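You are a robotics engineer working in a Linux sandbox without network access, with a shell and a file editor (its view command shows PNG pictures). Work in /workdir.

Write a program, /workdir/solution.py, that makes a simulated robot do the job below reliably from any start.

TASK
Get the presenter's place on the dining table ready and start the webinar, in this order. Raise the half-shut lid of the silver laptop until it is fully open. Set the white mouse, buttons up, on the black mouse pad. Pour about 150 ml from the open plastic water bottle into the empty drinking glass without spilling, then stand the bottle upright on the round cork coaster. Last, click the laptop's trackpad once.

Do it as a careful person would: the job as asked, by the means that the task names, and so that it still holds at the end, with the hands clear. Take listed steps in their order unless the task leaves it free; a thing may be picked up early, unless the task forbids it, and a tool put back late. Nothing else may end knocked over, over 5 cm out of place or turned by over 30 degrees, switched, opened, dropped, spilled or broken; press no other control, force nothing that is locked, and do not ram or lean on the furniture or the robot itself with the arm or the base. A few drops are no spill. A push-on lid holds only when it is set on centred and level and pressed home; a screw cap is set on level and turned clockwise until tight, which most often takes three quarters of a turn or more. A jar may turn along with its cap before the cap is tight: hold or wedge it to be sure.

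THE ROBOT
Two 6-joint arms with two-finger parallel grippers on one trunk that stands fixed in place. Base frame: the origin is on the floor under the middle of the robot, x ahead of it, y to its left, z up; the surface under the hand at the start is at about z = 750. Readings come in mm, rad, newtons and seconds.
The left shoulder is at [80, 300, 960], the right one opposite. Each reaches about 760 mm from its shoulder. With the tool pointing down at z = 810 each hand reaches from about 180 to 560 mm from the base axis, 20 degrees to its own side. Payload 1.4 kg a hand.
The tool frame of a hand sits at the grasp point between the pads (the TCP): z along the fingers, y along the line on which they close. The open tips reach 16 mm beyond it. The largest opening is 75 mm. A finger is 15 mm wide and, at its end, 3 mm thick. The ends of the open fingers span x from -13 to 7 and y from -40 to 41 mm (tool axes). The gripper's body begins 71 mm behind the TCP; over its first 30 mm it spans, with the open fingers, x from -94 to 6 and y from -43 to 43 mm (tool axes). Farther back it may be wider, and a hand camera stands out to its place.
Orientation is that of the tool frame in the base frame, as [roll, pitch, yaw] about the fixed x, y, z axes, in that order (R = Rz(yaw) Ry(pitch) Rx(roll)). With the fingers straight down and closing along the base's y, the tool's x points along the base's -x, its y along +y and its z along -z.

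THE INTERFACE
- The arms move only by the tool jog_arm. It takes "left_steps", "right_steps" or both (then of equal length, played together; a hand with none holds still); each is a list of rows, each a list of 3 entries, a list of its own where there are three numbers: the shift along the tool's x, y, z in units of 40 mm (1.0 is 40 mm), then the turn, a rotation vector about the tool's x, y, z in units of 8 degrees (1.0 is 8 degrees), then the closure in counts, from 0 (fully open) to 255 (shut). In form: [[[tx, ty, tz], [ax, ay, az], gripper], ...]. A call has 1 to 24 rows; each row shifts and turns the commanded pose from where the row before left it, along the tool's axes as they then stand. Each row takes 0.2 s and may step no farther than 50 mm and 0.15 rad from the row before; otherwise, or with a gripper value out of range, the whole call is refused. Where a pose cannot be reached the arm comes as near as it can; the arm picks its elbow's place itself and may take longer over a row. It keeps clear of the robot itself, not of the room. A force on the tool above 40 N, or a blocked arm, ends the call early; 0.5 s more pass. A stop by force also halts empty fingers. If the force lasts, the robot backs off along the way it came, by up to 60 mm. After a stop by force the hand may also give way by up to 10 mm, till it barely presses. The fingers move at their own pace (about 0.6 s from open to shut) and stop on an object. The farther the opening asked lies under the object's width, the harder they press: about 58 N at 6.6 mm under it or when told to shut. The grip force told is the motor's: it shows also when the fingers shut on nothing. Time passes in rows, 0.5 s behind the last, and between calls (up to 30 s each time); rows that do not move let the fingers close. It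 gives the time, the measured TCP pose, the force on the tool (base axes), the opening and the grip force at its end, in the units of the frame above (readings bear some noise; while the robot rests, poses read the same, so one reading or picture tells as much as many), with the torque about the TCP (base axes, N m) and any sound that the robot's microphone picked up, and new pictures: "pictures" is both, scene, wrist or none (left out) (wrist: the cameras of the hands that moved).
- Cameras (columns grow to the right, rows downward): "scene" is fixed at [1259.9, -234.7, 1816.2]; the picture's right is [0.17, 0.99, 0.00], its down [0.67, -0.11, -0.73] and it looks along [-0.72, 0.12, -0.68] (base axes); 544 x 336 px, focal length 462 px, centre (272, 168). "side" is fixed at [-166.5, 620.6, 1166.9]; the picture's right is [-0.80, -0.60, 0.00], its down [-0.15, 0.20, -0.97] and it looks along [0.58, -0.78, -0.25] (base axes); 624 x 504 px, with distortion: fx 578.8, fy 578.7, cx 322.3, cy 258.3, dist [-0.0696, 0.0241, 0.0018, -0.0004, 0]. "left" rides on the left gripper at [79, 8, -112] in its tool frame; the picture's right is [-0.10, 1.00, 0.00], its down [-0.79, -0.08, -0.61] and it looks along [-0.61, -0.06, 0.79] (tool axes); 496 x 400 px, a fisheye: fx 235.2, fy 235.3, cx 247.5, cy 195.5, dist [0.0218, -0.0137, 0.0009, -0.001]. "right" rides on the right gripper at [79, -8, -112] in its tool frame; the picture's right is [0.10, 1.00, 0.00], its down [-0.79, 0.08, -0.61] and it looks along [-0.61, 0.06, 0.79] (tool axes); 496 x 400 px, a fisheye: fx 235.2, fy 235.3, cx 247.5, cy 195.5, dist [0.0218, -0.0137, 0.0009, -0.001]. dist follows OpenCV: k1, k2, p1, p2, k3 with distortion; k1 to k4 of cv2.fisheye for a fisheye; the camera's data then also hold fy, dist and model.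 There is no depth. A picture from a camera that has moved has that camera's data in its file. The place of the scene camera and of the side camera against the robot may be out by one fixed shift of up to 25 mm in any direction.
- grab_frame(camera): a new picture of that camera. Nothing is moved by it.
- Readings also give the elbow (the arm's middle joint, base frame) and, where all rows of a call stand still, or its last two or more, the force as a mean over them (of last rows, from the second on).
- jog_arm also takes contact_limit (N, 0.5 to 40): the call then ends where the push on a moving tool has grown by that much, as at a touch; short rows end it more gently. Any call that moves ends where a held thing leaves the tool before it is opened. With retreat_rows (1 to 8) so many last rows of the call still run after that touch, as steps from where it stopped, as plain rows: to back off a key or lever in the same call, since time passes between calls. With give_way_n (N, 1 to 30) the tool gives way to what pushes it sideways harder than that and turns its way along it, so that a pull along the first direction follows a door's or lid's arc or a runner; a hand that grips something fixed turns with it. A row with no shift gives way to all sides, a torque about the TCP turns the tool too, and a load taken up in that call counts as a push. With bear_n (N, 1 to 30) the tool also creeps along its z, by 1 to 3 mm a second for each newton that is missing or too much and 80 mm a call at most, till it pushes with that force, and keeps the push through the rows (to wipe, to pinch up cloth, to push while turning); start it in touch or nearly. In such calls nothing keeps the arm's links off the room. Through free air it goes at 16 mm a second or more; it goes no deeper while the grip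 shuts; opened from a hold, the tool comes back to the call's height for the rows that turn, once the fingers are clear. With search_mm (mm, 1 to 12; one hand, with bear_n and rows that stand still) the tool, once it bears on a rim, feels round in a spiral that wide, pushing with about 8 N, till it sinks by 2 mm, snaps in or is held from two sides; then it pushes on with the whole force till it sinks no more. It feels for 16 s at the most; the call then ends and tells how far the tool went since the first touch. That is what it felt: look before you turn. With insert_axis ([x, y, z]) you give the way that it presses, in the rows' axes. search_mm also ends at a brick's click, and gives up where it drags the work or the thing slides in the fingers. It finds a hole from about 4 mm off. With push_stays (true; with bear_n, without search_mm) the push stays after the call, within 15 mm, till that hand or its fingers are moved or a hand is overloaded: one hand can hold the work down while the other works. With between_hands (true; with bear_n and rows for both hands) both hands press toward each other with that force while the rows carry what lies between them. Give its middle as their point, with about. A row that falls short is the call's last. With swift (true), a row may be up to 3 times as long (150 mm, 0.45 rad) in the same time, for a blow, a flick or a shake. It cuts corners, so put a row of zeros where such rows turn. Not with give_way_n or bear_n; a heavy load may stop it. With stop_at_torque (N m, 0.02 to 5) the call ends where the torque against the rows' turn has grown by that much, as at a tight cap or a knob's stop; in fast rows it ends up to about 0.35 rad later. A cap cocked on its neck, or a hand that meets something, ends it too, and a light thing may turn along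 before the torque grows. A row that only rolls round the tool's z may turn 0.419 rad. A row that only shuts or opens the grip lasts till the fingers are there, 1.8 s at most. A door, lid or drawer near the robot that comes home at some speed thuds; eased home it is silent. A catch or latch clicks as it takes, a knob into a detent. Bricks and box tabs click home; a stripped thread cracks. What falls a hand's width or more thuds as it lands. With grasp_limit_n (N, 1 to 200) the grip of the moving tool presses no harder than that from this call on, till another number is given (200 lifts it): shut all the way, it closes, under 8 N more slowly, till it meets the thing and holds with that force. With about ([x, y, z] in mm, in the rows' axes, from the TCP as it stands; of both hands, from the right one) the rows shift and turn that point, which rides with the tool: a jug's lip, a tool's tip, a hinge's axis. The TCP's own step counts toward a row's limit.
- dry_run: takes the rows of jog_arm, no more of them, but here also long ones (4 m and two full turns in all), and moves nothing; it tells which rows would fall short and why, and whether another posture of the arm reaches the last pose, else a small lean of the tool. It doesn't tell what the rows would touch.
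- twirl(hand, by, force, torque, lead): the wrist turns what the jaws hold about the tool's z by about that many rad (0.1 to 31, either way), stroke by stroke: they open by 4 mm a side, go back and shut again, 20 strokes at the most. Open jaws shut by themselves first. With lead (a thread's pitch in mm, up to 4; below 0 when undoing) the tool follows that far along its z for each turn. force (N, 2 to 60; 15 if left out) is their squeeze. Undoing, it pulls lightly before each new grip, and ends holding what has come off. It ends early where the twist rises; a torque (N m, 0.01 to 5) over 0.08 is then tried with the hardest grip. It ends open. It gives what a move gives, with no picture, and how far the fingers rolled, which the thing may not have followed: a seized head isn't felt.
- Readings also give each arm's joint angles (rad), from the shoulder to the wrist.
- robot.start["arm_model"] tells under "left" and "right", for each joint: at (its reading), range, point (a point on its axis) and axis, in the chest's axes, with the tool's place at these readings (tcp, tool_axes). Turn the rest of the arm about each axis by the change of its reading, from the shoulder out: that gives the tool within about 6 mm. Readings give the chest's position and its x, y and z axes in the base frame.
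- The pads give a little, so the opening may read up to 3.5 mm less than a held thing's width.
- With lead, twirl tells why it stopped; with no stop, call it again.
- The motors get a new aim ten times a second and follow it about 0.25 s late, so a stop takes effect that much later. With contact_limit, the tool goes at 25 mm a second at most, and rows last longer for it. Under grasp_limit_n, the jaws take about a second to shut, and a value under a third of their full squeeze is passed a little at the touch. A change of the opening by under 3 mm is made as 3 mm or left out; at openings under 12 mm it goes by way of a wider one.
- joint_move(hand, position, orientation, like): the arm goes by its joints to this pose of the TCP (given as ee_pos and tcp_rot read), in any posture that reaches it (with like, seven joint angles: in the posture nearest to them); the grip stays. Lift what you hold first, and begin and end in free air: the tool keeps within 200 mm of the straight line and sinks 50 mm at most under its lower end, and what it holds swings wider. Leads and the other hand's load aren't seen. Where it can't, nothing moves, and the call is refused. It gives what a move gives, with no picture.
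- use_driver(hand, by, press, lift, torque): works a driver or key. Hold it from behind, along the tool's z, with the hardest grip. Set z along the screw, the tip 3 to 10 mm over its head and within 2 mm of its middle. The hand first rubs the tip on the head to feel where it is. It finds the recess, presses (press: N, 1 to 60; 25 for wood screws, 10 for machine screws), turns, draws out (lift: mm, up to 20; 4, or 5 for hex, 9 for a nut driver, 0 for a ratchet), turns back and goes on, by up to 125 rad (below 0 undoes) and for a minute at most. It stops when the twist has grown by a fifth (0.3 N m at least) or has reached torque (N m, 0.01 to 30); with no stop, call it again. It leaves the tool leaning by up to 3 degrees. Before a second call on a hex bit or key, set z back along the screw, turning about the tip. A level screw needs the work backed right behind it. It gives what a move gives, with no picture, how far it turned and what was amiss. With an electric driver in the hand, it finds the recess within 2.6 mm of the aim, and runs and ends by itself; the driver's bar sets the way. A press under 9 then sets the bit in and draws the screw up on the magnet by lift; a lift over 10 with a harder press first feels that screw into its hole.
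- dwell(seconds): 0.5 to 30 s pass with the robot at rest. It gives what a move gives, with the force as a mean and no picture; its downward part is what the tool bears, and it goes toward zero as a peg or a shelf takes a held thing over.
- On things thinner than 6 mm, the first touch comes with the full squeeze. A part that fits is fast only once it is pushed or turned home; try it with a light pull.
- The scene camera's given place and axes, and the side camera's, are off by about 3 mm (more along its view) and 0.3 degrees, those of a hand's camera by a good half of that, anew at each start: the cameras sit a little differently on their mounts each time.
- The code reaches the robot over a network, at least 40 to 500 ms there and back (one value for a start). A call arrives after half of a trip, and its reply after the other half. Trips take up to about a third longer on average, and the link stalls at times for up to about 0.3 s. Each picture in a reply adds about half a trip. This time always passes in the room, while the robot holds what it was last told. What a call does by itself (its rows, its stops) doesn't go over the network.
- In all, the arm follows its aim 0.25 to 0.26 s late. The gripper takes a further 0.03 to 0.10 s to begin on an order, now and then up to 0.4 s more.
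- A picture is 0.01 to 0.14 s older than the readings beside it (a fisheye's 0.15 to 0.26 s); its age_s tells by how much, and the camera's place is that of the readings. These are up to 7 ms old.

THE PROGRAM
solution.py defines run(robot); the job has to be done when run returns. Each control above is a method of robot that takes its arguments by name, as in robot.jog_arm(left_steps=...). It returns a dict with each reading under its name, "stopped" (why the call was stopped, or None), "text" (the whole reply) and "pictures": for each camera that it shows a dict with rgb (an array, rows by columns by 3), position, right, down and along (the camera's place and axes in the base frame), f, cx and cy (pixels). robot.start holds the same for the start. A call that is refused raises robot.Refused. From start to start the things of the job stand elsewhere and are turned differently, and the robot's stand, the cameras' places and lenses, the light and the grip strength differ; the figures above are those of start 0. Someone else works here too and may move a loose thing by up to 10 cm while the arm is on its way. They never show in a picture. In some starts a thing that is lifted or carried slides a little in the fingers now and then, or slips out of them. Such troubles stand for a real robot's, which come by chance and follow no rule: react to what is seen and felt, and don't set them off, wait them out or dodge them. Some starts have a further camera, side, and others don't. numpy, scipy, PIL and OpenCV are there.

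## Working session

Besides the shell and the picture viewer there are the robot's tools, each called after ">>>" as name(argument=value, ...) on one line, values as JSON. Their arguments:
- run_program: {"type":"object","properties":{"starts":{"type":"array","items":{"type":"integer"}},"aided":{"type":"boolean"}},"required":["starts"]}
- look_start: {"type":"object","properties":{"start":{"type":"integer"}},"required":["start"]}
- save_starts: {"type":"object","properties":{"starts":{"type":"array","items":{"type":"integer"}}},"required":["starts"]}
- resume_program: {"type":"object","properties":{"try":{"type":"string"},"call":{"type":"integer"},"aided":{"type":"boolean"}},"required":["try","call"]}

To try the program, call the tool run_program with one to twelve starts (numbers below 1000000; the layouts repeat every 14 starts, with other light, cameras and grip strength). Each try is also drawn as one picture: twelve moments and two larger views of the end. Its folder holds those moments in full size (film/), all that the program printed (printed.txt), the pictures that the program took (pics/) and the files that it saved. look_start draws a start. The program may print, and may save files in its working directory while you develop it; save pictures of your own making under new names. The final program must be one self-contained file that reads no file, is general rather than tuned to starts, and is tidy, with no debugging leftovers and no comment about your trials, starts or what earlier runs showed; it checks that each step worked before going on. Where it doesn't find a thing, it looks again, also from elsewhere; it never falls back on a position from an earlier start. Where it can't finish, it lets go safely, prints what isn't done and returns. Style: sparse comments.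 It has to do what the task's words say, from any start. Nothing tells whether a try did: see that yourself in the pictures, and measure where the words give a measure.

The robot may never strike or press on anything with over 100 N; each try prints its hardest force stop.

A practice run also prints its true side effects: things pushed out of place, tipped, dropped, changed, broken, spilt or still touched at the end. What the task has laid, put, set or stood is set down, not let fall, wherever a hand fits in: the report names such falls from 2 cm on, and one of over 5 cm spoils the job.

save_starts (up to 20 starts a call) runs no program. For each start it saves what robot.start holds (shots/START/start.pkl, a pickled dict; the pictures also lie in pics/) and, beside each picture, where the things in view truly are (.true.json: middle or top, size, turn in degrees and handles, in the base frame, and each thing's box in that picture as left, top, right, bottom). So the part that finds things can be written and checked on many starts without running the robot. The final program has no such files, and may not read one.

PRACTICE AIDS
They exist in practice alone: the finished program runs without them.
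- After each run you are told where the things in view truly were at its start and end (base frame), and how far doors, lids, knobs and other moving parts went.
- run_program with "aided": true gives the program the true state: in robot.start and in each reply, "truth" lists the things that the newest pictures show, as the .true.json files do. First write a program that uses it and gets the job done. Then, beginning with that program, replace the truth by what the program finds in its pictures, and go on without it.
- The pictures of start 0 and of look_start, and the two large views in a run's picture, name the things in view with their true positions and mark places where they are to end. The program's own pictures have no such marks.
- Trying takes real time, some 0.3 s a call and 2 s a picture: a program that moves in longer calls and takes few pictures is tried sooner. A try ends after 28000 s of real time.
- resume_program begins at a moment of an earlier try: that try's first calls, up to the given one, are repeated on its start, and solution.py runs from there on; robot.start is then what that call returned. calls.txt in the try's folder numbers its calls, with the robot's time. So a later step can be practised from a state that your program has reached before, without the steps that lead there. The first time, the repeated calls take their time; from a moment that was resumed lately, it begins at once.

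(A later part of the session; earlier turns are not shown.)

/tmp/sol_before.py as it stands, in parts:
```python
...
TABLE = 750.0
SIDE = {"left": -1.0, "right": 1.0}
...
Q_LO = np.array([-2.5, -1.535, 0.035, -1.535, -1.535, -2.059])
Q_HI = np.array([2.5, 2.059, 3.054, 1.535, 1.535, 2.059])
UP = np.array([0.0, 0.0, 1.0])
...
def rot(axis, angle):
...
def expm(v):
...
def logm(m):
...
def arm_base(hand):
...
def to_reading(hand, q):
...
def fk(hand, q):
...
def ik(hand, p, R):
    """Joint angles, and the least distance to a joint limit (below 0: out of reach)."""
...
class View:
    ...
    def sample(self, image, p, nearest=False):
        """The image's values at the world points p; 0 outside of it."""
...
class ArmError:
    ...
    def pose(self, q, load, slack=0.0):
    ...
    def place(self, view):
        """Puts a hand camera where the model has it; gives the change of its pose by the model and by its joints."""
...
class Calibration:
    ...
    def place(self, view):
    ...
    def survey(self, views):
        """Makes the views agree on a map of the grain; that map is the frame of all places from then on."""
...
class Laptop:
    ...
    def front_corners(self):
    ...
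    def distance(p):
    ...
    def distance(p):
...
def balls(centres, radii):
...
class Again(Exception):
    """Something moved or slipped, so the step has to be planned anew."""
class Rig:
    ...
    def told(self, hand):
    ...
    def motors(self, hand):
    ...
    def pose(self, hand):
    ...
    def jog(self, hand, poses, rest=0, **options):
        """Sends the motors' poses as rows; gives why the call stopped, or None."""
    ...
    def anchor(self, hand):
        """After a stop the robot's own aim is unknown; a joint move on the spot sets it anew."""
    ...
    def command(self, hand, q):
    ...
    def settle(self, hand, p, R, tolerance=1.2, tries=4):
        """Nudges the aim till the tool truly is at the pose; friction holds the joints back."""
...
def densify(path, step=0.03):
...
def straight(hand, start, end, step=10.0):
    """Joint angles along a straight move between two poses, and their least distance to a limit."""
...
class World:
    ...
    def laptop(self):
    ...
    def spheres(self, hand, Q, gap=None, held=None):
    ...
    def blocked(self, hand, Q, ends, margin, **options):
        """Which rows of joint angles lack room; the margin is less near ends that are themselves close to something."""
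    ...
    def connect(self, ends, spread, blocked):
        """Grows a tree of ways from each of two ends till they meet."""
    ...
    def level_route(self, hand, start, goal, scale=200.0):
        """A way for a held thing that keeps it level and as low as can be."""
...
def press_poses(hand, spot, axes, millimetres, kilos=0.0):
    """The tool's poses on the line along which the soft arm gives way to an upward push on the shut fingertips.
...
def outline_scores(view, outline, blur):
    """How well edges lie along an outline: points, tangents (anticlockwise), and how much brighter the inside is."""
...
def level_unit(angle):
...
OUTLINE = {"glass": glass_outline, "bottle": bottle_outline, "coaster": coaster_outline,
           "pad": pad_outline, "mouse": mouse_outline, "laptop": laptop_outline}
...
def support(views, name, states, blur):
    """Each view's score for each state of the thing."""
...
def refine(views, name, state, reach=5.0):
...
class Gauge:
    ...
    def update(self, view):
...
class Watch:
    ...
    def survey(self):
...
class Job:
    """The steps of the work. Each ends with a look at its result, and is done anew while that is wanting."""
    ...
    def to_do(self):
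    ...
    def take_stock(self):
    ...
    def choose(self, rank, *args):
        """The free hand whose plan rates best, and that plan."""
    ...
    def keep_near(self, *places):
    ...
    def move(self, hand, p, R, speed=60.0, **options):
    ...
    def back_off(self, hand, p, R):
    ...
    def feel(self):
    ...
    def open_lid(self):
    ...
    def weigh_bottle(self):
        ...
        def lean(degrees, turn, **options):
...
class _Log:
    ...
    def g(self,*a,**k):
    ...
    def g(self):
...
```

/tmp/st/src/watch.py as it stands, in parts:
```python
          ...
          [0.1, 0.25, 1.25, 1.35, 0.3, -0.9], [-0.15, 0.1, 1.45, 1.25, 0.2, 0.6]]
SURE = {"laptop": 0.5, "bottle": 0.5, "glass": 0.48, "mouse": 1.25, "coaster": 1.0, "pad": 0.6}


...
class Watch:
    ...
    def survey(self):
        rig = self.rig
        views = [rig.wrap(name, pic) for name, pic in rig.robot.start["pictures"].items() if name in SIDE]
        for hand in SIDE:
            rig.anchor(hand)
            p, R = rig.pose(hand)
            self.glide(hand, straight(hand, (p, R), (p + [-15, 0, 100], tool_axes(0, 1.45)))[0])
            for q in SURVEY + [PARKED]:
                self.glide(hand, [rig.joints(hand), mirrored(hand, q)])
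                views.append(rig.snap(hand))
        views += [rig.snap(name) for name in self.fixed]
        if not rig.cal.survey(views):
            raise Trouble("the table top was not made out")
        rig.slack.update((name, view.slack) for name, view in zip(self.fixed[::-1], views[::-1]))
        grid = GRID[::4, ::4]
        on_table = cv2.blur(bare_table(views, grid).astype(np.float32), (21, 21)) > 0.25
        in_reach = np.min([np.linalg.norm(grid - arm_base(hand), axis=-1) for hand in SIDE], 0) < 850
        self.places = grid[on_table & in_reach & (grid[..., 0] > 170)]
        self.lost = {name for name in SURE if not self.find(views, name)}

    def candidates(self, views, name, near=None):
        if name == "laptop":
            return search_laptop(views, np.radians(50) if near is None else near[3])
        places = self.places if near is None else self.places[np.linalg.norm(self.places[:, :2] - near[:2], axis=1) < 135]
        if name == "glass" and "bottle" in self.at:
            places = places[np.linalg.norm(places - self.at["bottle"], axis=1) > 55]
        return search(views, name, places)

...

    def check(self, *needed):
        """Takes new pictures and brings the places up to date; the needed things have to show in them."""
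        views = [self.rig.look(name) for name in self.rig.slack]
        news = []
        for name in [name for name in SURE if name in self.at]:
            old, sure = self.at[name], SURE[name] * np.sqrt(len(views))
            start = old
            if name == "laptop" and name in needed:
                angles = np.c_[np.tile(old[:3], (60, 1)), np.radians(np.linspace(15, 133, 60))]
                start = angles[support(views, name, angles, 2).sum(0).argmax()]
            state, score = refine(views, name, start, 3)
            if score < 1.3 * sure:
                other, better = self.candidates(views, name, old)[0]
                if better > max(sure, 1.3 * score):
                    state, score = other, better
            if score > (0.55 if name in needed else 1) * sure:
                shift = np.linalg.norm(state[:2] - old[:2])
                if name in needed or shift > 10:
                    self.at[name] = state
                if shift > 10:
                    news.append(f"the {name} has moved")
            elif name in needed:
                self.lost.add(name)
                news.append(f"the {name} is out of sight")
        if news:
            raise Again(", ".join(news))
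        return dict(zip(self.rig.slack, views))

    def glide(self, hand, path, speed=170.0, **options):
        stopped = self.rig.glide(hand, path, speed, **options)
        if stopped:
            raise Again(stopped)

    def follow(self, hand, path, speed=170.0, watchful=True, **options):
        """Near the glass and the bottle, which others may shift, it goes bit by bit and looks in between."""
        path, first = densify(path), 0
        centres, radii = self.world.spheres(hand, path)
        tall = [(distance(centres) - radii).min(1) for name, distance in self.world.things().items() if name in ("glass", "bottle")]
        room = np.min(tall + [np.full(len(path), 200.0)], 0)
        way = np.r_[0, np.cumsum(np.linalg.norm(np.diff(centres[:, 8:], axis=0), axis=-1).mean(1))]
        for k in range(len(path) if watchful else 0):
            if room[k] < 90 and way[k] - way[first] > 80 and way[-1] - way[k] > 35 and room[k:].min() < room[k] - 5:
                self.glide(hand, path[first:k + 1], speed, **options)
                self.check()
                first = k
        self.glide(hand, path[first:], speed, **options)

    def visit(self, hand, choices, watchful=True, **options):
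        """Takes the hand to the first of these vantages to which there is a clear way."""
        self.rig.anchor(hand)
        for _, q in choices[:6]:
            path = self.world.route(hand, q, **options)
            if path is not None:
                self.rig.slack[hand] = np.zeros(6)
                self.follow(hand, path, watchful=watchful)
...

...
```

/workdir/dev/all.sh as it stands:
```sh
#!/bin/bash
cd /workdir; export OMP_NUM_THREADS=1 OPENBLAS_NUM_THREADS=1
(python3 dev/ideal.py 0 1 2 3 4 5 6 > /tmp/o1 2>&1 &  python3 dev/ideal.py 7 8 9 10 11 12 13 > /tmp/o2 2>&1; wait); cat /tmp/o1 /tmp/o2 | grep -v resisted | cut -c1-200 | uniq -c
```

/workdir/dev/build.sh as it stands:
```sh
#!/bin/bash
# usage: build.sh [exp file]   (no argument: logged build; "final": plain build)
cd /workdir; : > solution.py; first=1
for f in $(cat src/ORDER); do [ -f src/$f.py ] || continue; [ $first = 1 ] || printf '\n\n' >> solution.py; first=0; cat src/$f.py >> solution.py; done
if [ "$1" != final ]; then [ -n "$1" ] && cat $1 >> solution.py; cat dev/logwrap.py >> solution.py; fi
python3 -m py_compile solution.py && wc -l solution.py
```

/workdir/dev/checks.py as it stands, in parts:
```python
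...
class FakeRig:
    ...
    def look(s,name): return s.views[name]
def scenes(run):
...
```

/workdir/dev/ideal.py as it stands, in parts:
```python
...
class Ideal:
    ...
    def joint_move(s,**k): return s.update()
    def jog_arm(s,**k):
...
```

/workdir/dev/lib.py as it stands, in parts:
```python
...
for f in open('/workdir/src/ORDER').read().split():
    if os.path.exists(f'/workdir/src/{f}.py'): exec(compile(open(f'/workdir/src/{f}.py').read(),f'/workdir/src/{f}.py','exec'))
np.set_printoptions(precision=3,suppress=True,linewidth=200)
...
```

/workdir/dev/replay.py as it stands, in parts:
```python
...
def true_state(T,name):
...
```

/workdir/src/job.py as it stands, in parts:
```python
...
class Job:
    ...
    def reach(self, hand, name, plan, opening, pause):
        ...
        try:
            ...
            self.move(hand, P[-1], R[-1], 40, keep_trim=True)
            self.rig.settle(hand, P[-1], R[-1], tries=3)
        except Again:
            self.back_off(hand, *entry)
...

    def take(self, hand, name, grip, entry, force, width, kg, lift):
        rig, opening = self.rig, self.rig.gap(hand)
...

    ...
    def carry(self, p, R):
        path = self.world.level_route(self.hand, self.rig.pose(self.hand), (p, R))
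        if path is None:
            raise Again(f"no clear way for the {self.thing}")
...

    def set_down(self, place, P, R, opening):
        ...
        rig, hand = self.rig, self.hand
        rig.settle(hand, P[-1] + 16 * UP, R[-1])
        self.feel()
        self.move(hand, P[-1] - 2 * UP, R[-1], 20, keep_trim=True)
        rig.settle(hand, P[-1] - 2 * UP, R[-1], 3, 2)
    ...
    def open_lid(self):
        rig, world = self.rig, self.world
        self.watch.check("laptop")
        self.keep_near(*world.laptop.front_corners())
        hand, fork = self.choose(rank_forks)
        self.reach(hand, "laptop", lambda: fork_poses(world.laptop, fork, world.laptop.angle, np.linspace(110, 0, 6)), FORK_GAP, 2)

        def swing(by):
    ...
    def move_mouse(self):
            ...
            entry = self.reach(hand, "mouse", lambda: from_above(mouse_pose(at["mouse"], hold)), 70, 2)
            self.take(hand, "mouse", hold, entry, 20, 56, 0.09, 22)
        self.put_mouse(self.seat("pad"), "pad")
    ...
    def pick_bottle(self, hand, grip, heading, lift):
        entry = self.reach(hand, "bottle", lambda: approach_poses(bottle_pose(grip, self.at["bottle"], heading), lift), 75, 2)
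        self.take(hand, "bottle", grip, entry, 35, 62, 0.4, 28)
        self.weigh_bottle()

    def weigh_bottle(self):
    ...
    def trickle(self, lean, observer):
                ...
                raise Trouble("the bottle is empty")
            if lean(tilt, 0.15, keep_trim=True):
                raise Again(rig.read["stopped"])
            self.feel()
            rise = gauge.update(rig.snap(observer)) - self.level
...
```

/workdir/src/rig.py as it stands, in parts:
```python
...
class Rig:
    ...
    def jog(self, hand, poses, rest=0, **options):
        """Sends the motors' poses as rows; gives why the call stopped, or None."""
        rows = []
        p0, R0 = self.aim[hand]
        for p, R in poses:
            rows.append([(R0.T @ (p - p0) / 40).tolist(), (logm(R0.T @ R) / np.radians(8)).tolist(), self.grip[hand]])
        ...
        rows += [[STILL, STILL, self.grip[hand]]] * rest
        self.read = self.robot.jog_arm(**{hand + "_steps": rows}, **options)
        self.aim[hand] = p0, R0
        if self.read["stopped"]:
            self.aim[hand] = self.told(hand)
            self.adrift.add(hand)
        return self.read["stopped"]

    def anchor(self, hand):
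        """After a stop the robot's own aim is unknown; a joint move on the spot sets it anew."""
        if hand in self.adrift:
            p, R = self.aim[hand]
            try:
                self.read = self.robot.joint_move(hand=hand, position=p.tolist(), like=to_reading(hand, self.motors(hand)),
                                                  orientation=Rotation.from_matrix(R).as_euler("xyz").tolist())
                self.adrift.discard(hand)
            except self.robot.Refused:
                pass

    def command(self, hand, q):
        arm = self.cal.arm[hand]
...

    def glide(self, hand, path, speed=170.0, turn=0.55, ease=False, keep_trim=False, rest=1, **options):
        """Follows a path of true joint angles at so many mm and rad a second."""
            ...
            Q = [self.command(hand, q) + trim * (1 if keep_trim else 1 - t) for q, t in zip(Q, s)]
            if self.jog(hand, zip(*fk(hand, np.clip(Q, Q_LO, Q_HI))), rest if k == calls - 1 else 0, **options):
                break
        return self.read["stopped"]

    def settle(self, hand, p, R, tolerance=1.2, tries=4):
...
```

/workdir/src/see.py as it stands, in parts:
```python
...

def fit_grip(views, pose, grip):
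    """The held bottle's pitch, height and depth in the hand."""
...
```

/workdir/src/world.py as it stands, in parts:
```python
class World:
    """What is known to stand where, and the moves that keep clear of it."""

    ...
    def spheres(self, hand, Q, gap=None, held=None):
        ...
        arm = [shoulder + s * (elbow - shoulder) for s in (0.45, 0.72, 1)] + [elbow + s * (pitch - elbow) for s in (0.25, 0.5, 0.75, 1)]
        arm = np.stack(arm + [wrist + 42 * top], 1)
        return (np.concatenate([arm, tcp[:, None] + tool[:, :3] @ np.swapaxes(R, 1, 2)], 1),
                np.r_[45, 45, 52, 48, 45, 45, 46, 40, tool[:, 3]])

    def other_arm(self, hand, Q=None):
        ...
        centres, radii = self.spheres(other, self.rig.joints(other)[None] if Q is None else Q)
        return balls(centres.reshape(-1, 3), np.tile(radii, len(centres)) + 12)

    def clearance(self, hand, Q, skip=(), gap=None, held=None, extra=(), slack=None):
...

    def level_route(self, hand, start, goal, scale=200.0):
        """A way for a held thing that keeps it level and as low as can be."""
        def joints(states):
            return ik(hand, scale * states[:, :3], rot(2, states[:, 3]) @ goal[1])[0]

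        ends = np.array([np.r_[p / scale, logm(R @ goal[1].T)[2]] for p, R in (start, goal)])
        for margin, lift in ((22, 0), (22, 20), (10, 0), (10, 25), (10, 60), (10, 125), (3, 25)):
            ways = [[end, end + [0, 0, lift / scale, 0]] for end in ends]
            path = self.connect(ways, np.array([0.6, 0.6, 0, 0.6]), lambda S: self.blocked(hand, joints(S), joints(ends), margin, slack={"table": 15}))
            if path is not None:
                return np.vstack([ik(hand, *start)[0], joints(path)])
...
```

```bash
cd /workdir; mkdir -p bak/020; cp src/*.py bak/020/; python3 - <<'E'
import re
def sub(f,a,b,n=1):
    s=open(f'src/{f}.py').read(); assert s.count(a)>=1,(f,a); assert n==0 or s.count(a)==n,(f,a,s.count(a)); open(f'src/{f}.py','w').write(s.replace(a,b))
# rig
sub('rig','''        rows = []
        p0, R0 = self.aim[hand]
''','''        self.anchor(hand)
        rows, (p0, R0) = [], self.aim[hand]
''')
sub('rig','''        self.read = self.robot.jog_arm(**{hand + "_steps": rows}, **options)
        self.aim[hand] = p0, R0
        if self.read["stopped"]:
            self.aim[hand] = self.told(hand)
            self.adrift.add(hand)
        return self.read["stopped"]
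''','''        try:
            self.read = self.robot.jog_arm(**{hand + "_steps": rows}, **options)
            stopped = "the arm fell short" if "out of reach" in self.read["text"] else self.read["stopped"]
        except self.robot.Refused as reason:
            stopped = str(reason)
        self.aim[hand] = p0, R0
        if stopped:
            self.aim[hand] = fk(hand, self.command(hand, self.joints(hand)))
            self.adrift.add(hand)
        return stopped
''')
sub('rig','''            try:
                self.read = self.robot.joint_move(hand=hand, position=p.tolist(), like=to_reading(hand, self.motors(hand)),
                                                  orientation=Rotation.from_matrix(R).as_euler("xyz").tolist())
                self.adrift.discard(hand)
            except self.robot.Refused:
                pass
''','''            with contextlib.suppress(self.robot.Refused):
                self.read = self.robot.joint_move(hand=hand, position=p.tolist(), like=to_reading(hand, self.motors(hand)),
                                                  orientation=Rotation.from_matrix(R).as_euler("xyz").tolist())
                self.adrift.discard(hand)
''')
sub('rig','''            if self.jog(hand, zip(*fk(hand, np.clip(Q, Q_LO, Q_HI))), rest if k == calls - 1 else 0, **options):
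                break
        return self.read["stopped"]
''','''            stopped = self.jog(hand, zip(*fk(hand, np.clip(Q, Q_LO, Q_HI))), rest if k == calls - 1 else 0)
            if stopped:
                break
        return stopped
''')
sub('rig','keep_trim=False, rest=1, **options):','keep_trim=False, rest=1):')
sub('watch','            rig.anchor(hand)\n','')
sub('watch','        self.rig.anchor(hand)\n','')
sub('job','        self.rig.anchor(hand)\n','')
sub('job','            rig.anchor(hand)\n','',2)
sub('job','''            if lean(tilt, 0.15, keep_trim=True):
                raise Again(rig.read["stopped"])
''','''            if lean(tilt, 0.15, keep_trim=True):
                raise Again("the pouring arm was stopped")
''')
# world
sub('world','''class World:
''','''ARM_RADII = [45, 45, 52, 48, 45, 45, 46, 38, 42]


class World:
''')
sub('world','''        arm = np.stack(arm + [wrist + 42 * top], 1)
        return (np.concatenate([arm, tcp[:, None] + tool[:, :3] @ np.swapaxes(R, 1, 2)], 1),
                np.r_[45, 45, 52, 48, 45, 45, 46, 40, tool[:, 3]])
''','''        arm = np.stack(arm + [wrist + 40 * top, wrist + 76 * top], 1)
        return np.concatenate([arm, tcp[:, None] + tool[:, :3] @ np.swapaxes(R, 1, 2)], 1), np.r_[ARM_RADII, tool[:, 3]]
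''')
sub('world','np.tile(radii, len(centres)) + 12)\n','''np.tile(radii, len(centres)) + 15)

    def cover(self, name, camera=None):
        """Distance from all that can hide the named thing from a camera, or take up its place."""
        things, own = self.things(), "lid" if name == "laptop" else name
        parts = [things[part] for part in ("lid", "bottle", "plate", "pole") if part in things and part != own]
        for hand in SIDE:
            centres, radii = self.spheres(hand, self.rig.joints(hand)[None])
            first = len(radii) - len(self.held[hand]) if hand == camera else 0
            if first < len(radii):
                parts.append(balls(centres[0, first:], radii[first:] - 4))
        return lambda p: np.min([distance(p) for distance in parts], 0)
''')
sub('world','''    def level_route(self, hand, start, goal, scale=200.0):
        """A way for a held thing that keeps it level and as low as can be."""
        def joints(states):
            return ik(hand, scale * states[:, :3], rot(2, states[:, 3]) @ goal[1])[0]

        ends = np.array([np.r_[p / scale, logm(R @ goal[1].T)[2]] for p, R in (start, goal)])
        for margin, lift in ((22, 0), (22, 20), (10, 0), (10, 25), (10, 60), (10, 125), (3, 25)):
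            ways = [[end, end + [0, 0, lift / scale, 0]] for end in ends]
            path = self.connect(ways, np.array([0.6, 0.6, 0, 0.6]), lambda S: self.blocked(hand, joints(S), joints(ends), margin, slack={"table": 15}))
''','''    def low_route(self, hand, start, goal, tilt, scale=200.0):
        """A way for a held thing that keeps it as low as can be, and level to about tilt."""
        def joints(states):
            return ik(hand, scale * states[:, :3], rot(0, states[:, 4]) @ rot(1, states[:, 5]) @ rot(2, states[:, 3]) @ goal[1])[0]

        ends = np.array([np.r_[p / scale, logm(R @ goal[1].T)[2], 0, 0] for p, R in (start, goal)])
        for margin, lift, free in ((22, 0, 0), (22, 20, 0), (22, 20, 1), (14, 0, 0), (14, 20, 1), (20, 60, 1), (14, 125, 1), (8, 20, 1), (8, 200, 1)):
            ways = [[end, end + [0, 0, lift / scale, 0, 0, 0]] for end in ends]
            path = self.connect(ways, np.array([0.6, 0.6, 0, 0.6, free * tilt, free * tilt]),
                                lambda S: self.blocked(hand, joints(S), joints(ends), margin, slack={"table": margin - 7}))
''')
sub('watch','centres[:, 8:]','centres[:, len(ARM_RADII):]')
# watch
sub('watch','''SURE = {"laptop": 0.5, "bottle": 0.5, "glass": 0.48, "mouse": 1.25, "coaster": 1.0, "pad": 0.6}
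''','''# Edge support that tells a thing from clutter, and the least that it gets where it is in full view.
SURE = {"laptop": 0.5, "bottle": 0.5, "glass": 0.48, "mouse": 1.25, "coaster": 1.0, "pad": 0.6}
DUE = {"laptop": 0.42, "bottle": 0.22, "glass": 0.24, "mouse": 1.1, "coaster": 0.9, "pad": 0.35}
Sighting = collections.namedtuple("Sighting", "score due state")
''')
sub('watch','''        if name == "glass" and "bottle" in self.at:
            places = places[np.linalg.norm(places - self.at["bottle"], axis=1) > 55]
''','''        if name == "glass":
            places = places[self.world.cover(name)(places[:, None] + np.outer([40, 100], UP)).min(1) > 25]
''')
s=open('src/watch.py').read()
a=s.index('    def check(self');b=s.index('    def glide(self')
s=s[:a]+'''    def sighting(self, views, name, state):
        """The support for a state and what would be due to it, both without the hidden parts of the outline."""
        score = shown = 0.0
        for view in views:
            outline = OUTLINE[name](view.pos, state[None])
            points = outline[0][0]
            reach = np.linalg.norm(view.pos - points, axis=1)[:, None, None]
            line = points[:, None] + (view.pos - points)[:, None] * np.minimum(np.arange(8, 600, 14)[:, None] / reach, 0.95)
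            clear = (self.world.cover(name, view.hand)(line).min(1) > 4) & (view.sample(view.free, points, True) > 0)
            score += (outline_scores(view, outline, 0.7)[0] * clear).mean()
            shown += clear.mean()
        return Sighting(score, DUE[name] * shown, state)

    def track(self, views, name, sure):
        """The thing where it was; it is looked for elsewhere only if that place is seen to be empty."""
        old = self.at[name]
        starts = [old, likeliest_lid(views, old)] if name == "laptop" else [old]
        best = max((self.sighting(views, name, refine(views, name, start, 3)[0]) for start in starts), key=lambda s: s.score)
        if best.score < best.due:
            rivals = [self.sighting(views, name, state) for state, _ in self.candidates(views, name, old)]
            best = max([best] + [s for s in rivals if s.score > max(s.due, 0.8 * sure, 1.5 * best.score)], key=lambda s: s.score)
        return best

    def check(self, *needed):
        """Takes new pictures and brings the places up to date; the needed things have to show in them."""
        views = [self.rig.look(name) for name in self.rig.slack]
        news = []
        for name in [name for name in SURE if name in self.at and name not in self.lost]:
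            old, sure = self.at[name], SURE[name] * np.sqrt(len(views))
            score, due, state = self.track(views, name, sure)
            if score > max(0.65 * due, (0.5 if name in needed else 0.8) * sure):
                swung = name == "laptop" and name not in needed and abs(state[3] - old[3]) > 0.1
                if swung or np.linalg.norm(state[:2] - old[:2]) > 10:
                    news.append(f"the {name} has moved")
                elif name not in needed:
                    continue
                self.at[name] = state
            elif name in needed or (name in ("glass", "bottle") and score < 0.65 * due and due > 1.5 * DUE[name]):
                self.lost.add(name)
                news.append(f"the {name} is out of sight")
        if news:
            raise Again(", ".join(news))
        return dict(zip(self.rig.slack, views))

'''+s[b:]
open('src/watch.py','w').write(s)
sub('see','''def fit_grip(''','''def likeliest_lid(views, state):
    states = np.c_[np.tile(state[:3], (60, 1)), np.radians(np.linspace(15, 133, 60))]
    return states[support(views, "laptop", states, 2).sum(0).argmax()]


def fit_grip(''')
# job
sub('job','''            self.rig.settle(hand, P[-1], R[-1], tries=3)
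''','''            if self.rig.settle(hand, P[-1], R[-1], tries=3) > 8:
                raise Again(f"the hand did not get to the {name}")
''')
sub('job','force, width, kg, lift):','force, width, kg):')
sub('job','''        p, R = rig.pose(hand)
        self.move(hand, p + lift * UP, R, 25)
        self.feel()
''','''        self.hoist()

    def hoist(self):
        """Lifts the held thing just clear of the table; the soft arm takes up its weight by degrees."""
        held = self.world.held[self.hand]
        for _ in range(4):
            p, R = self.rig.pose(self.hand)
            room = (p[2] + held[:, :3] @ R[2] - held[:, 3]).min() - TABLE
            if room > 14:
                break
            self.rig.glide(self.hand, straight(self.hand, (p, R), (p + (24 - room) * UP, R))[0], 18, rest=2)
            self.feel()
            if self.thing == "bottle":
                self.weigh_bottle()
''')
sub('job','''        path = self.world.level_route(self.hand, self.rig.pose(self.hand), (p, R))
''','''        self.hoist()
        path = self.world.low_route(self.hand, self.rig.pose(self.hand), (p, R), 0.3 if self.thing == "mouse" else 0.05)
''')
sub('job','''        rig.settle(hand, P[-1] + 16 * UP, R[-1])
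        self.feel()
''','''        if rig.settle(hand, P[-1] + 16 * UP, R[-1]) > 10:
            raise Again(f"the {self.thing} is not over its place")
        self.feel()
''')
sub('job','20, 56, 0.09, 22)','20, 56, 0.09)')
sub('job','''35, 62, 0.4, 28)
        self.weigh_bottle()
''','''35, 62, 0.3)
''')
sub('job','''        self.watch.check("laptop")
        self.keep_near(*self.world.laptop.front_corners())
        hand, spot''','''        self.watch.check("laptop")
        if len(self.to_do()) > 1:
            raise Again("an earlier step no longer holds")
        self.keep_near(*self.world.laptop.front_corners())
        hand, spot''')
E
cat dev/ideal.py; cat dev/stress.py
```

```text
# the job on an ideal robot with perfect sight; usage: ideal.py layouts... [shift=name:seed]
exec(open('/workdir/dev/lib.py').read())
import traceback
class Ideal:
    class Refused(Exception): pass
    def __init__(s,n):
        s.start=load(n);s.r=dict(s.start);s.notes=[];s.calls=0;s.job=None;s.least=(999,'')
        s.pose={h:fk(h,from_reading(h,s.r[h+'_joint angles'])) for h in SIDE};s.update()
    def update(s):
        s.r=dict(s.r,stopped=None,heard='click')
        for h,(p,R) in s.pose.items():
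            q=ik(h,p,R)[0];s.r[h+'_joint angles']=to_reading(h,q);s.r[h+'_ee_pos']=p;s.r[h+'_tcp_rot']=Rotation.from_matrix(R).as_euler('xyz')
        s.calls+=1;return s.r
    def joint_move(s,**k): return s.update()
    def jog_arm(s,**k):
        for h in SIDE:
            rows=k.get(h+'_steps')
            if not rows: continue
            assert len(rows)<=24
            p,R=s.pose[h]
            for t,w,g in rows:
                assert np.linalg.norm(t)*40<=50 and np.linalg.norm(w)*np.radians(8)<=0.15,(t,w)
                p=p+R@np.array(t)*40;R=R@expm(np.array(w)*np.radians(8))
            s.pose[h]=p,R;s.r['time_s']+=0.2*len(rows)+0.7
            gap=75*(1-g/255)
            if g==255 and 'grasp_limit_n' in k: gap={20:56,35:62}[k['grasp_limit_n']]
            elif g==255 and s.r[h+'_finger_gap']>50 and s.job.thing and s.job.hand==h: gap=s.r[h+'_finger_gap']
            s.r[h+'_finger_gap']=gap
        return s.update()
Rig.command=lambda s,h,q:q
Rig.pose=lambda s,h:s.told(h)
Rig.weigh=lambda s,h:0.4
Rig.look=Rig.snap=lambda s,n:None
Job.sight_grip=lambda s,v:1
class Gauge:
    def __init__(s,v,g,l): s.level,s.wet,s.n=l,False,0
    def update(s,v):
        s.n+=1
        if s.n>17: s.wet=True;s.level+=4
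        return s.level
def simulate(n,moves={},verbose=False):
    rb=Ideal(n);job=rb.job=Job(rb);T=truth(n);at=job.at
    def survey():
        for h in SIDE: rb.pose[h]=fk(h,mirrored(h,PARKED));job.rig.aim[h]=rb.pose[h]
        job.rig.read=rb.update();c=lambda n:np.r_[T[n]['centre'][:2],750.]
        at.update(laptop=laptop_from(T['laptop lid']).state,bottle=c('water bottle'),glass=c('drinking glass'),coaster=c('cork coaster'),
                  pad=np.r_[c('mouse pad'),np.radians(T['mouse pad']['yaw']+60)],mouse=np.r_[c('computer mouse'),np.radians(T['computer mouse']['yaw']+90)])
        for k,d in moves.items(): at[k][:2]+=d
        job.watch.places=GRID[::4,::4].reshape(-1,3)
    def check(*need):
        job.checks=getattr(job,'checks',0)+1
        for h in SIDE:
            L=job.world.laptop;p=job.rig.pose(h)[0];d=p-L.hinge
            if abs(job.rig.gap(h)-FORK_GAP)<1 and abs(abs(d@L.along)-148)<5: at['laptop'][3]=max(at['laptop'][3],fork_angle(L,p)-0.1)
        return {k:None for k in job.rig.slack}
    job.watch.survey=survey;job.watch.check=check
    out=[]
    for name in ('choose','plan_bottle','plan_pour'):
        def wrap(f,name=name):
            def g(*a):
                r=f(*a);out.append('%s eye%s cost %.0f sc %.0f'%(np.degrees(r[:2]).round(),((lambda p,R:p+R@CAMERA_AT)(*fk(other_hand(job.hand),r[2][0][1]))-at['glass']).round(),r[2][0][0],max(s for s,t,p in rank_pours(job.world,job.hand,job.grip) if (t,p)==r[:2])) if name=='plan_pour' else r[0][0]+(str(GRIPS.index(r[1])) if name=='plan_bottle' else ''));return r
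            return g
        setattr(job,name,wrap(getattr(job,name)))
    t0=time.time();tight=[]
    def follow(hand,path,*a,**k):
        c=job.world.clearance(hand,densify(path),skip=('beyond',),slack={'table':15});tight.append('%.0f'%c.min()+('*' if c.min()<min(c[0],c[-1],25)-3 else ''));return Watch.follow(job.watch,hand,path,*a,**k)
    job.watch.follow=follow
    try:
        job.work();job.finish()
    except (Trouble,Again) as e: out.append('!! '+str(e))
    print(n,moves,' '.join(out),'calls',rb.calls,'checks',job.checks,'t',round(rb.r['time_s']),'cpu',round(time.time()-t0),' '.join(tight),flush=True)
    return job
if __name__=='__main__':
    for n in sys.argv[1:]: simulate(int(n))
exec(open('/workdir/dev/ideal.py').read().split("if __name__")[0])
def free_move(n,name,rng):
    T=truth(n);c=lambda k:np.r_[T[k]['centre'][:2],750.]
    at=dict(bottle=c('water bottle'),glass=c('drinking glass'),coaster=c('cork coaster'),pad=c('mouse pad'),mouse=c('computer mouse'));R=dict(bottle=32,glass=35,coaster=50,pad=115,mouse=50)
    L=laptop_from(T['laptop lid'])
    for _ in range(500):
        d=rng.uniform(50,100)*level_unit(rng.uniform(0,7));p=at[name]+d
        if p[0]>200+R[name] and min([np.linalg.norm(p-q)-R[k]-R[name] for k,q in at.items() if k!=name]+[min(L.base()(p),L.lid(1.9)(p+np.array([[0,0,10],[0,0,100],[0,0,200]])[:2+(name=='bottle')]).min())-R[name]])>20: return {name:d[:2].round()}
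    return {}
for a in sys.argv[2:]:
    n=int(a);rng=np.random.default_rng(n+100*int(sys.argv[1]))
    for name in ('glass','glass',rng.choice(['bottle','mouse','coaster','pad'])):
        try: simulate(n,free_move(n,str(name),rng))
        except Exception: traceback.print_exc()
```

```bash
cd /workdir; export OMP_NUM_THREADS=1 OPENBLAS_NUM_THREADS=1; sed -i 's/s.r=dict(s.r,stopped=None,heard=.click.)/s.r=dict(s.r,stopped=None,heard="click",text="")/' dev/ideal.py; python3 - <<'E'
s=open('/workdir/dev/ideal.py').read()
s=s.replace("tight.append('%.0f'%c.min()+('*' if c.min()<min(c[0],c[-1],25)-3 else ''))","z=fk(hand,densify(path))[0][:,2];tight.append('%.0f'%c.min()+('*' if c.min()<min(c[0],c[-1],25)-3 else '')+(f'^{z.max()-max(z[0],z[-1]):.0f}' if job.thing and hand==job.hand and z.max()>max(z[0],z[-1])+8 else ''))")
open('/workdir/dev/ideal.py','w').write(s)
E
dev/all.sh
```

```text
      1 0 {} l l r0 [ 90. -30.] eye[-24. 278. 151.] cost 4 sc 16 l calls 98 checks 26 t 185 cpu 6 53 52 27 22^18 50 33 23 37 38 25 33 53 53
      1 1 {} l r r1 [ 90. -75.] eye[-125.  198.  138.] cost 2 sc 22 l calls 96 checks 25 t 182 cpu 5 49 46 53 23 37 36 22 36 36 27 41 53 52
      1 2 {} l l l0 [240.  45.] eye[ -50. -217.  150.] cost 7 sc 20 l calls 103 checks 29 t 191 cpu 12 53 34 33 21^59 48 33 20 37 37 20 33 53 52
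      1 3 {} l l r0 [ 90. -45.] eye[-110.  190.  142.] cost 8 sc 19 l calls 103 checks 29 t 194 cpu 6 53 53 36 23 50 33 20 36 36 20 33 53 53
      1 4 {} l l r0 [105. -45.] eye[ 19. 244. 121.] cost 3 sc 19 l calls 97 checks 25 t 177 cpu 5 53 53 35 22 50 33 20 32 32 20 18 53 53
      1 5 {} l l r0 [105. -45.] eye[ 29. 217. 130.] cost 7 sc 19 l calls 98 checks 26 t 179 cpu 4 53 53 35 23 53 33 20 36 38 20 33 53 53
      1 6 {} l l r0 [ 90. -45.] eye[-99. 199. 125.] cost 8 sc 20 l calls 100 checks 24 t 193 cpu 5 53 52 41 23 46 33 20 32 32 20 20 53 53
      1 7 {} l l r0 [ 90. -45.] eye[-116.  186.  150.] cost 8 sc 20 l calls 96 checks 25 t 175 cpu 5 53 53 36 22 53 33 20 37 35 20 33 53 53
      1 8 {} l l r0 [ 75. -30.] eye[-98. 252. 154.] cost 4 sc 16 l calls 96 checks 23 t 179 cpu 6 53 53 35 22 50 32 22 35 39 25 33 53 53
      1 9 {} l l r0 [105. -45.] eye[ 25. 236. 143.] cost 8 sc 20 l calls 96 checks 25 t 177 cpu 4 53 53 42 24 47 33 20 31 31 20 33 53 53
      1 10 {} l l l0 [240.  45.] eye[-134. -151.  155.] cost 6 sc 20 l calls 96 checks 24 t 175 cpu 6 53 53 36 22 43 33 20 32 32 20 33 53 53
      1 11 {} l l r0 [ 90. -45.] eye[-72. 202. 138.] cost 7 sc 19 l calls 99 checks 25 t 183 cpu 5 53 52 35 23 50 33 20 35 35 20 32 53 53
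      1 12 {} l l r0 [105. -45.] eye[  3. 238. 139.] cost 7 sc 18 l calls 99 checks 27 t 184 cpu 4 53 53 35 23 52 33 20 36 36 20 32 53 53
      1 13 {} l l r0 [105. -45.] eye[-37. 257. 143.] cost 9 sc 19 l calls 98 checks 25 t 181 cpu 5 53 53 13 16 53 33 20 33 33 20 17 53 53
```

```bash
cd /workdir; export OMP_NUM_THREADS=1 OPENBLAS_NUM_THREADS=1; cat > dev/b3.py <<'E'
exec(open('/workdir/dev/checks.py').read())
import collections
rng=np.random.default_rng(0);stat=collections.Counter()
for run in sys.argv[1:]:
    for c,V,watch in scenes(run):
        for name in watch.at:
            t=true_state(c['T'],name)
            if np.linalg.norm(c['at'][name][:2]-t[:2])>12: watch.at[name]=t
        base={k:v.copy() for k,v in watch.at.items()}
        lid=true_state(c['T'],'laptop')[3]
        try: watch.check(*c['needed']);stat['quiet']+=1
        except Again as e: print(run[-2:],c['call'],c['needed'],'ALARM',e,np.degrees([base['laptop'][3],watch.at['laptop'][3],lid]).round(),flush=True)
        for name in ('glass',rng.choice(['bottle','mouse','coaster'])):
            if name not in base: continue
            watch.at.clear();watch.at.update({k:v.copy() for k,v in base.items()});watch.lost=set();watch.at['laptop'][3]=lid
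            e=base[name].copy();e[:2]+=rng.uniform(40,100)*level_unit(np.array(rng.uniform(0,7)))[:2]
            if any(np.linalg.norm(e[:2]-base[o][:2])<70 for o in('glass','bottle') if o!=name and o in base) or watch.world.cover(name)(e[:3]+[0,0,50])<30 or watch.world.laptop.base()(e[:3])<30: continue
            watch.at[name]=e;keep=dict(SURE)
            sure=SURE[name]*np.sqrt(len(V));s=watch.track(V,name,sure)
            if s.score>max(.65*s.due,.8*sure): o='found' if np.linalg.norm(s.state[:2]-base[name][:2])<10 else 'WRONG'
            elif name in('glass','bottle') and s.score<.65*s.due and s.due>1.5*DUE[name]: o='lost'
            else: o='missed'
            stat[str(name),o]+=1
            if o in('WRONG','missed') and name in('glass','bottle'): print('  ',run[-2:],c['call'],name,o,round(s.score/sure,2),round(s.score/s.due,2),round(s.due/DUE[name],1),(s.state-base[name])[:2].round(),flush=True)
print(sorted(stat.items(),key=str))
E
time (python3 dev/b3.py 020_start43 020_start44 020_start46 020_start48 > /tmp/o1 2>&1 & python3 dev/b3.py 020_start49 020_start51 020_start54 020_start55 > /tmp/o2 2>&1; wait); cat /tmp/o1 /tmp/o2
```

```text
   43 124 glass missed 0.08 0.28 1.2 [-36.  21.]
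43 158 ('glass',) ALARM the glass is out of sight [106. 106. 107.]
43 169 ('glass',) ALARM the glass is out of sight [106. 106. 107.]
   43 286 bottle WRONG 1.22 1.4 4.0 [-8. -6.]
44 111 ('pad',) ALARM the laptop has moved [107.  57.  58.]
44 124 ('mouse',) ALARM the laptop has moved [107.  51.  52.]
44 131 ('glass', 'bottle') ALARM the laptop has moved [107.  52.  52.]
44 137 () ALARM the laptop has moved [107.  51.  52.]
44 142 () ALARM the laptop has moved [107.  51.  52.]
44 147 ('bottle',) ALARM the laptop has moved [107.  52.  52.]
44 154 ('bottle',) ALARM the laptop has moved [107.  52.  52.]
44 165 () ALARM the laptop has moved [107.  51.  52.]
44 170 ('glass',) ALARM the laptop has moved [107.  51.  52.]
44 177 ('glass',) ALARM the laptop has moved [107.  51.  52.]
44 188 ('glass',) ALARM the laptop has moved [107.  51.  52.]
44 195 () ALARM the laptop has moved [107.  51.  52.]
44 200 ('glass',) ALARM the laptop has moved [107.  51.  52.]
44 206 ('glass',) ALARM the laptop has moved [107.  51.  52.]
44 213 () ALARM the laptop has moved [107.  51.  52.]
44 218 () ALARM the laptop has moved [107.  51.  52.]
44 223 ('glass',) ALARM the laptop has moved [107.  51.  52.]
44 228 ('glass',) ALARM the laptop has moved [107.  51.  52.]
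44 301 ('coaster',) ALARM the laptop has moved [107.  51.  52.]
44 307 () ALARM the laptop has moved [107.  51.  52.]
44 312 () ALARM the laptop has moved [107.  51.  52.]
44 326 ('bottle',) ALARM the laptop has moved [107.  51.  52.]
   48 83 glass missed 0.22 0.74 1.2 [-36.  52.]
[('quiet', 104), (('bottle', 'WRONG'), 1), (('bottle', 'found'), 28), (('bottle', 'lost'), 1), (('coaster', 'found'), 33), (('glass', 'found'), 109), (('glass', 'lost'), 8), (('glass', 'missed'), 2), (('mouse', 'found'), 36)]
   54 144 glass missed -0.04 -0.13 1.1 [-103.  -44.]
[('quiet', 101), (('bottle', 'found'), 23), (('bottle', 'lost'), 2), (('coaster', 'found'), 36), (('glass', 'found'), 91), (('glass', 'lost'), 8), (('glass', 'missed'), 1), (('mouse', 'found'), 24), (('mouse', 'missed'), 2)]
real	2m17.697s
user	4m4.135s
sys	0m1.884s
```

```bash
cd /workdir; cat > exp/e12.py <<'E'

def run(robot):
    job=Job(robot);job.watch.survey();job.open_lid();job.take_stock();g=job.rig;W=job.world;rng=np.random.default_rng(1)
    job.watch.check('laptop');job.keep_near(*W.laptop.front_corners())
    h,spot,best=job.choose(rank_presses);yaw=np.arctan2(*(spot-arm_base(h))[1::-1]);sign=np.sign(ik(h,spot,best)[0][5])
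    job.reach(h,"laptop",lambda:press_poses(h,spot,best,[90,60,35]),0,1)
    def rows_for(s,ax,mm,kg):
        trim=g.trim(h,g.joints(h))
        return [fk(h,g.command(h,q)+trim) for q in ik(h,*press_poses(h,s,ax,mm,kg))[0]]
    mm=[14,8,4,0,-4,-8,-12,-16,-20,-24,-30];o=[]
    for m,row in zip(mm,rows_for(spot,best,mm,0)):
        a=g.aim[h];g.jog(h,[(a[0]+(row[0]-a[0])*f,a[1]@expm(f*logm(a[1].T@row[1]))) for f in (.5,1)],1)
        p,R=g.pose(h);tip=min((p+R@[x,y,15.5])[2] for x in(-5,7) for y in(-3,3))
        o.append(f"{m}:{tip-766:.1f}/{robot.T['trackpad'].get('now')}{'c'*(g.read.get('heard') or '').count('click')}")
    print(*o)
    V={'cur':([28,21,14,7,0,-7,-7,-7,-7],[0]*6+[.15,.45,.7]),
       'slow':([28,21,15,10,6,2,-2,-6,-6,-6,-6],[0]*8+[.15,.4,.6]),
       'hard':([28,21,14,7,0,-7,-7,-7],[0]*6+[.3,.6])}
    out={}
    for i in range(96):
        v=list(V)[i%3];dz=rng.uniform(-6,6);s=spot+rng.uniform(-1,1,3)*[8,8,0]+dz*UP
        ax=rot(2,rng.uniform(-.1,.1))@best
        P,R=press_poses(h,s,ax,[60,35])
        g.glide(h,[g.joints(h),ik(h,P[0],R[0])[0]],100);g.settle(h,P[0],R[0],2,1)
        g.glide(h,straight(h,g.pose(h),(P[1],R[1]))[0],40,keep_trim=True);g.settle(h,P[1],R[1],tries=3)
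        rows=rows_for(s,ax,*V[v]);st=g.jog(h,rows);n=(g.read.get('heard') or '').count('click')
        if not st: g.jog(h,rows[-2:-5:-1]+rows[1::-1])
        o=f"{n}{'s' if st else ''}{'+' if g.read.get('heard') and not st else ''}"
        out.setdefault(v,[]).append('.' if o=='1' else f'{o}({dz:.0f})')
    for k,v in out.items(): print(k,''.join(v))
    job.back_off(h,*(x[0] for x in press_poses(h,spot,best,[90])))
E
dev/build.sh exp/e12.py
```

```text
1847 solution.py
```

>>> run_program(starts=[43,54], aided=true)

```text
start 43: the program ran to its end; ended at 1207 s after 823 calls; force stops 0; side effects: none; picture: runs/024_start43/film.png
truly, at the start (base frame, mm): laptop lid middle [626.0, 288.0, 847.0], turned to 44.8 degrees (shut 0.0, open 105.0); computer mouse middle [474.0, -14.0, 764.0], turned 156.0 degrees; mouse pad middle [370.0, 160.0, 762.0], turned 45.0 degrees; water bottle middle [735.0, 30.0, 856.0], turned 84.0 degrees; drinking glass middle [614.0, -158.0, 805.0], turned 171.0 degrees; cork coaster middle [758.0, -232.0, 753.0], turned 105.0 degrees; trackpad middle [596.0, 396.0, 765.0], slid to -0.0 (shut 0.0, open 1.0); right arrow key middle [489.0, 298.0, 764.0], slid to -0.0 (shut 0.0, open 2.0); right shift key middle [505.0, 282.0, 764.0], slid to -0.0 (shut 0.0, open 2.0); down arrow key middle [507.0, 303.0, 764.0], slid to -0.0 (shut 0.0, open 2.0); enter key middle [506.0, 262.0, 764.0], slid to -0.0 (shut 0.0, open 2.0); backslash key middle [504.0, 242.0, 764.0], slid to -0.0 (shut 0.0, open 2.0); up arrow key middle [526.0, 308.0, 764.0], slid to -0.0 (shut 0.0, open 2.0); delete key middle [514.0, 225.0, 764.0], slid to -0.0 (shut 0.0, open 2.0); right bracket key middle [523.0, 247.0, 764.0], slid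 to -0.0 (shut 0.0, open 2.0); quote key middle [531.0, 270.0, 764.0], slid to -0.0 (shut 0.0, open 2.0)
truly, at the end (base frame, mm): laptop lid middle [658.0, 172.0, 868.0], turned to 109.7 degrees (shut 0.0, open 105.0); computer mouse middle [474.0, -14.0, 764.0], turned 156.0 degrees; mouse pad middle [370.0, 160.0, 762.0], turned 45.0 degrees; water bottle middle [735.0, 30.0, 856.0], turned 84.0 degrees; drinking glass middle [614.0, -158.0, 805.0], turned 171.0 degrees; cork coaster middle [758.0, -232.0, 753.0], turned 105.0 degrees; trackpad middle [596.0, 395.0, 766.0], slid to -0.0 (shut 0.0, open 1.0); space key middle [628.0, 335.0, 765.0], slid to -0.0 (shut 0.0, open 2.0); laptop middle [615.0, 328.0, 759.0], turned -164.0 degrees; V key middle [647.0, 320.0, 766.0], slid to -0.0 (shut 0.0, open 2.0); B key middle [628.0, 315.0, 765.0], slid to -0.0 (shut 0.0, open 2.0); C key middle [665.0, 325.0, 766.0], slid to -0.0 (shut 0.0, open 2.0); alt key middle [695.0, 353.0, 766.0], slid to -0.0 (shut 0.0, open 2.0); N key middle [610.0, 310.0, 765.0], slid to -0.0 (shut 0.0, open 2.0); X key middle [684.0, 330.0, 766.0], slid to -0.0 (shut 0.0, open 2.0); M key middle [591.0, 304.0, 765.0], slid to -0.0 (shut 0.0, open 2.0)
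truly, parts that move: laptop lid turns from 0 (shut) to 105 (open) degrees: 44.8 at the start, 44.8 to 109.7 on the way, 109.7 at the end; trackpad slides from 0 (shut) to 1 (open) mm: -0 at the start, -0 to 1 on the way, -0 at the end; right arrow key slides from 0 (shut) to 2 (open) mm: -0 at the start, -0 to -0 on the way, -0 at the end; right shift key slides from 0 (shut) to 2 (open) mm: -0 at the start, -0 to -0 on the way, -0 at the end; down arrow key slides from 0 (shut) to 2 (open) mm: -0 at the start, -0 to -0 on the way, -0 at the end; enter key slides from 0 (shut) to 2 (open) mm: -0 at the start, -0 to -0 on the way, -0 at the end; backslash key slides from 0 (shut) to 2 (open) mm: -0 at the start, -0 to -0 on the way, -0 at the end; up arrow key slides from 0 (shut) to 2 (open) mm: -0 at the start, -0 to -0 on the way, -0 at the end
14:17.2/-0.0 8:11.8/-0.0 4:5.4/-0.0 0:2.6/-0.0 -4:-0.9/-0.0 -8:-3.0/-0.0 -12:-5.8/-0.0 -16:-6.0/-0.0 -20:-6.7/0.4 -24:-6.8/0.4 -30:-7.2/0.7c
cur ...2(0)...................2(0)........
slow ................................
hard ................................

start 54: the program ran to its end; ended at 1297 s after 851 calls; force stops 0; side effects: none; picture: runs/024_start54/film.png
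truly, at the start (base frame, mm): laptop lid middle [646.0, 111.0, 847.0], turned to 44.8 degrees (shut 0.0, open 105.0); computer mouse middle [351.0, -46.0, 764.0], turned -114.0 degrees; mouse pad middle [374.0, 202.0, 762.0], turned 0.0 degrees; water bottle middle [543.0, -122.0, 856.0], turned 72.0 degrees; drinking glass middle [319.0, -156.0, 805.0], turned -31.0 degrees; cork coaster middle [561.0, -316.0, 753.0], turned 85.0 degrees; trackpad middle [701.0, 209.0, 765.0], slid to -0.0 (shut 0.0, open 1.0); right arrow key middle [556.0, 215.0, 764.0], slid to -0.0 (shut 0.0, open 2.0); right shift key middle [557.0, 192.0, 764.0], slid to -0.0 (shut 0.0, open 2.0); down arrow key middle [573.0, 205.0, 764.0], slid to -0.0 (shut 0.0, open 2.0); up arrow key middle [589.0, 196.0, 764.0], slid to -0.0 (shut 0.0, open 2.0); right mouse button middle [368.0, -71.0, 767.0], slid to -0.0 (shut 0.0, open 1.0); lid middle [600.0, -400.0, 756.0], turned 0.0 degrees; left arrow key middle [606.0, 187.0, 764.0], slid to -0.0 (shut 0.0, open 2.0); left mouse button middle [381.0, -42.0, 767.0], slid to -0.0 (shut 0.0, open 1.0); laptop middle [667.0, 149.0, 758.0], turned 151.0 degrees
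truly, at the end (base frame, mm): laptop lid middle [586.0, 6.0, 867.0], turned to 109.9 degrees (shut 0.0, open 105.0); computer mouse middle [351.0, -46.0, 764.0], turned -114.0 degrees; mouse pad middle [374.0, 202.0, 762.0], turned 0.0 degrees; water bottle middle [543.0, -122.0, 856.0], turned 72.0 degrees; drinking glass middle [319.0, -156.0, 805.0], turned -31.0 degrees; cork coaster middle [561.0, -316.0, 753.0], turned 85.0 degrees; trackpad middle [701.0, 207.0, 766.0], slid to -0.0 (shut 0.0, open 1.0); space key middle [681.0, 142.0, 765.0], slid to -0.0 (shut 0.0, open 2.0); laptop middle [667.0, 146.0, 759.0], turned 150.0 degrees; V key middle [684.0, 118.0, 766.0], slid to -0.0 (shut 0.0, open 2.0); B key middle [667.0, 128.0, 765.0], slid to -0.0 (shut 0.0, open 2.0); C key middle [700.0, 109.0, 766.0], slid to -0.0 (shut 0.0, open 2.0); alt key middle [741.0, 108.0, 766.0], slid to -0.0 (shut 0.0, open 2.0); N key middle [650.0, 137.0, 765.0], slid to -0.0 (shut 0.0, open 2.0); X key middle [717.0, 99.0, 766.0], slid to -0.0 (shut 0.0, open 2.0); menu key middle [622.0, 175.0, 765.0], slid to -0.0 (shut 0.0, open 2.0)
truly, parts that move: laptop lid turns from 0 (shut) to 105 (open) degrees: 44.8 at the start, 44.8 to 109.9 on the way, 109.9 at the end; trackpad slides from 0 (shut) to 1 (open) mm: -0 at the start, -0 to 1 on the way, -0 at the end; right arrow key slides from 0 (shut) to 2 (open) mm: -0 at the start, -0 to -0 on the way, -0 at the end; right shift key slides from 0 (shut) to 2 (open) mm: -0 at the start, -0 to -0 on the way, -0 at the end; down arrow key slides from 0 (shut) to 2 (open) mm: -0 at the start, -0 to -0 on the way, -0 at the end; up arrow key slides from 0 (shut) to 2 (open) mm: -0 at the start, -0 to -0 on the way,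 -0 at the end; right mouse button slides from 0 (shut) to 1 (open) mm: -0 at the start, -0 to -0 on the way, -0 at the end; left arrow key slides from 0 (shut) to 2 (open) mm: -0 at the start, -0 to -0 on the way, -0 at the end
14:13.3/-0.0 8:7.4/-0.0 4:1.9/-0.0 0:-0.6/-0.0 -4:-3.8/-0.0 -8:-7.9/-0.0 -12:-9.2/-0.0 -16:-9.5/-0.0 -20:-9.7/0.1 -24:-9.7/0.3 -30:-10.9/0.9c
cur .....1s(-6).....1s(-2)..1s(-5)...1s(-4)...1s(-3)...1s(-0)1s(-3)....
slow ................................
hard ................................
```

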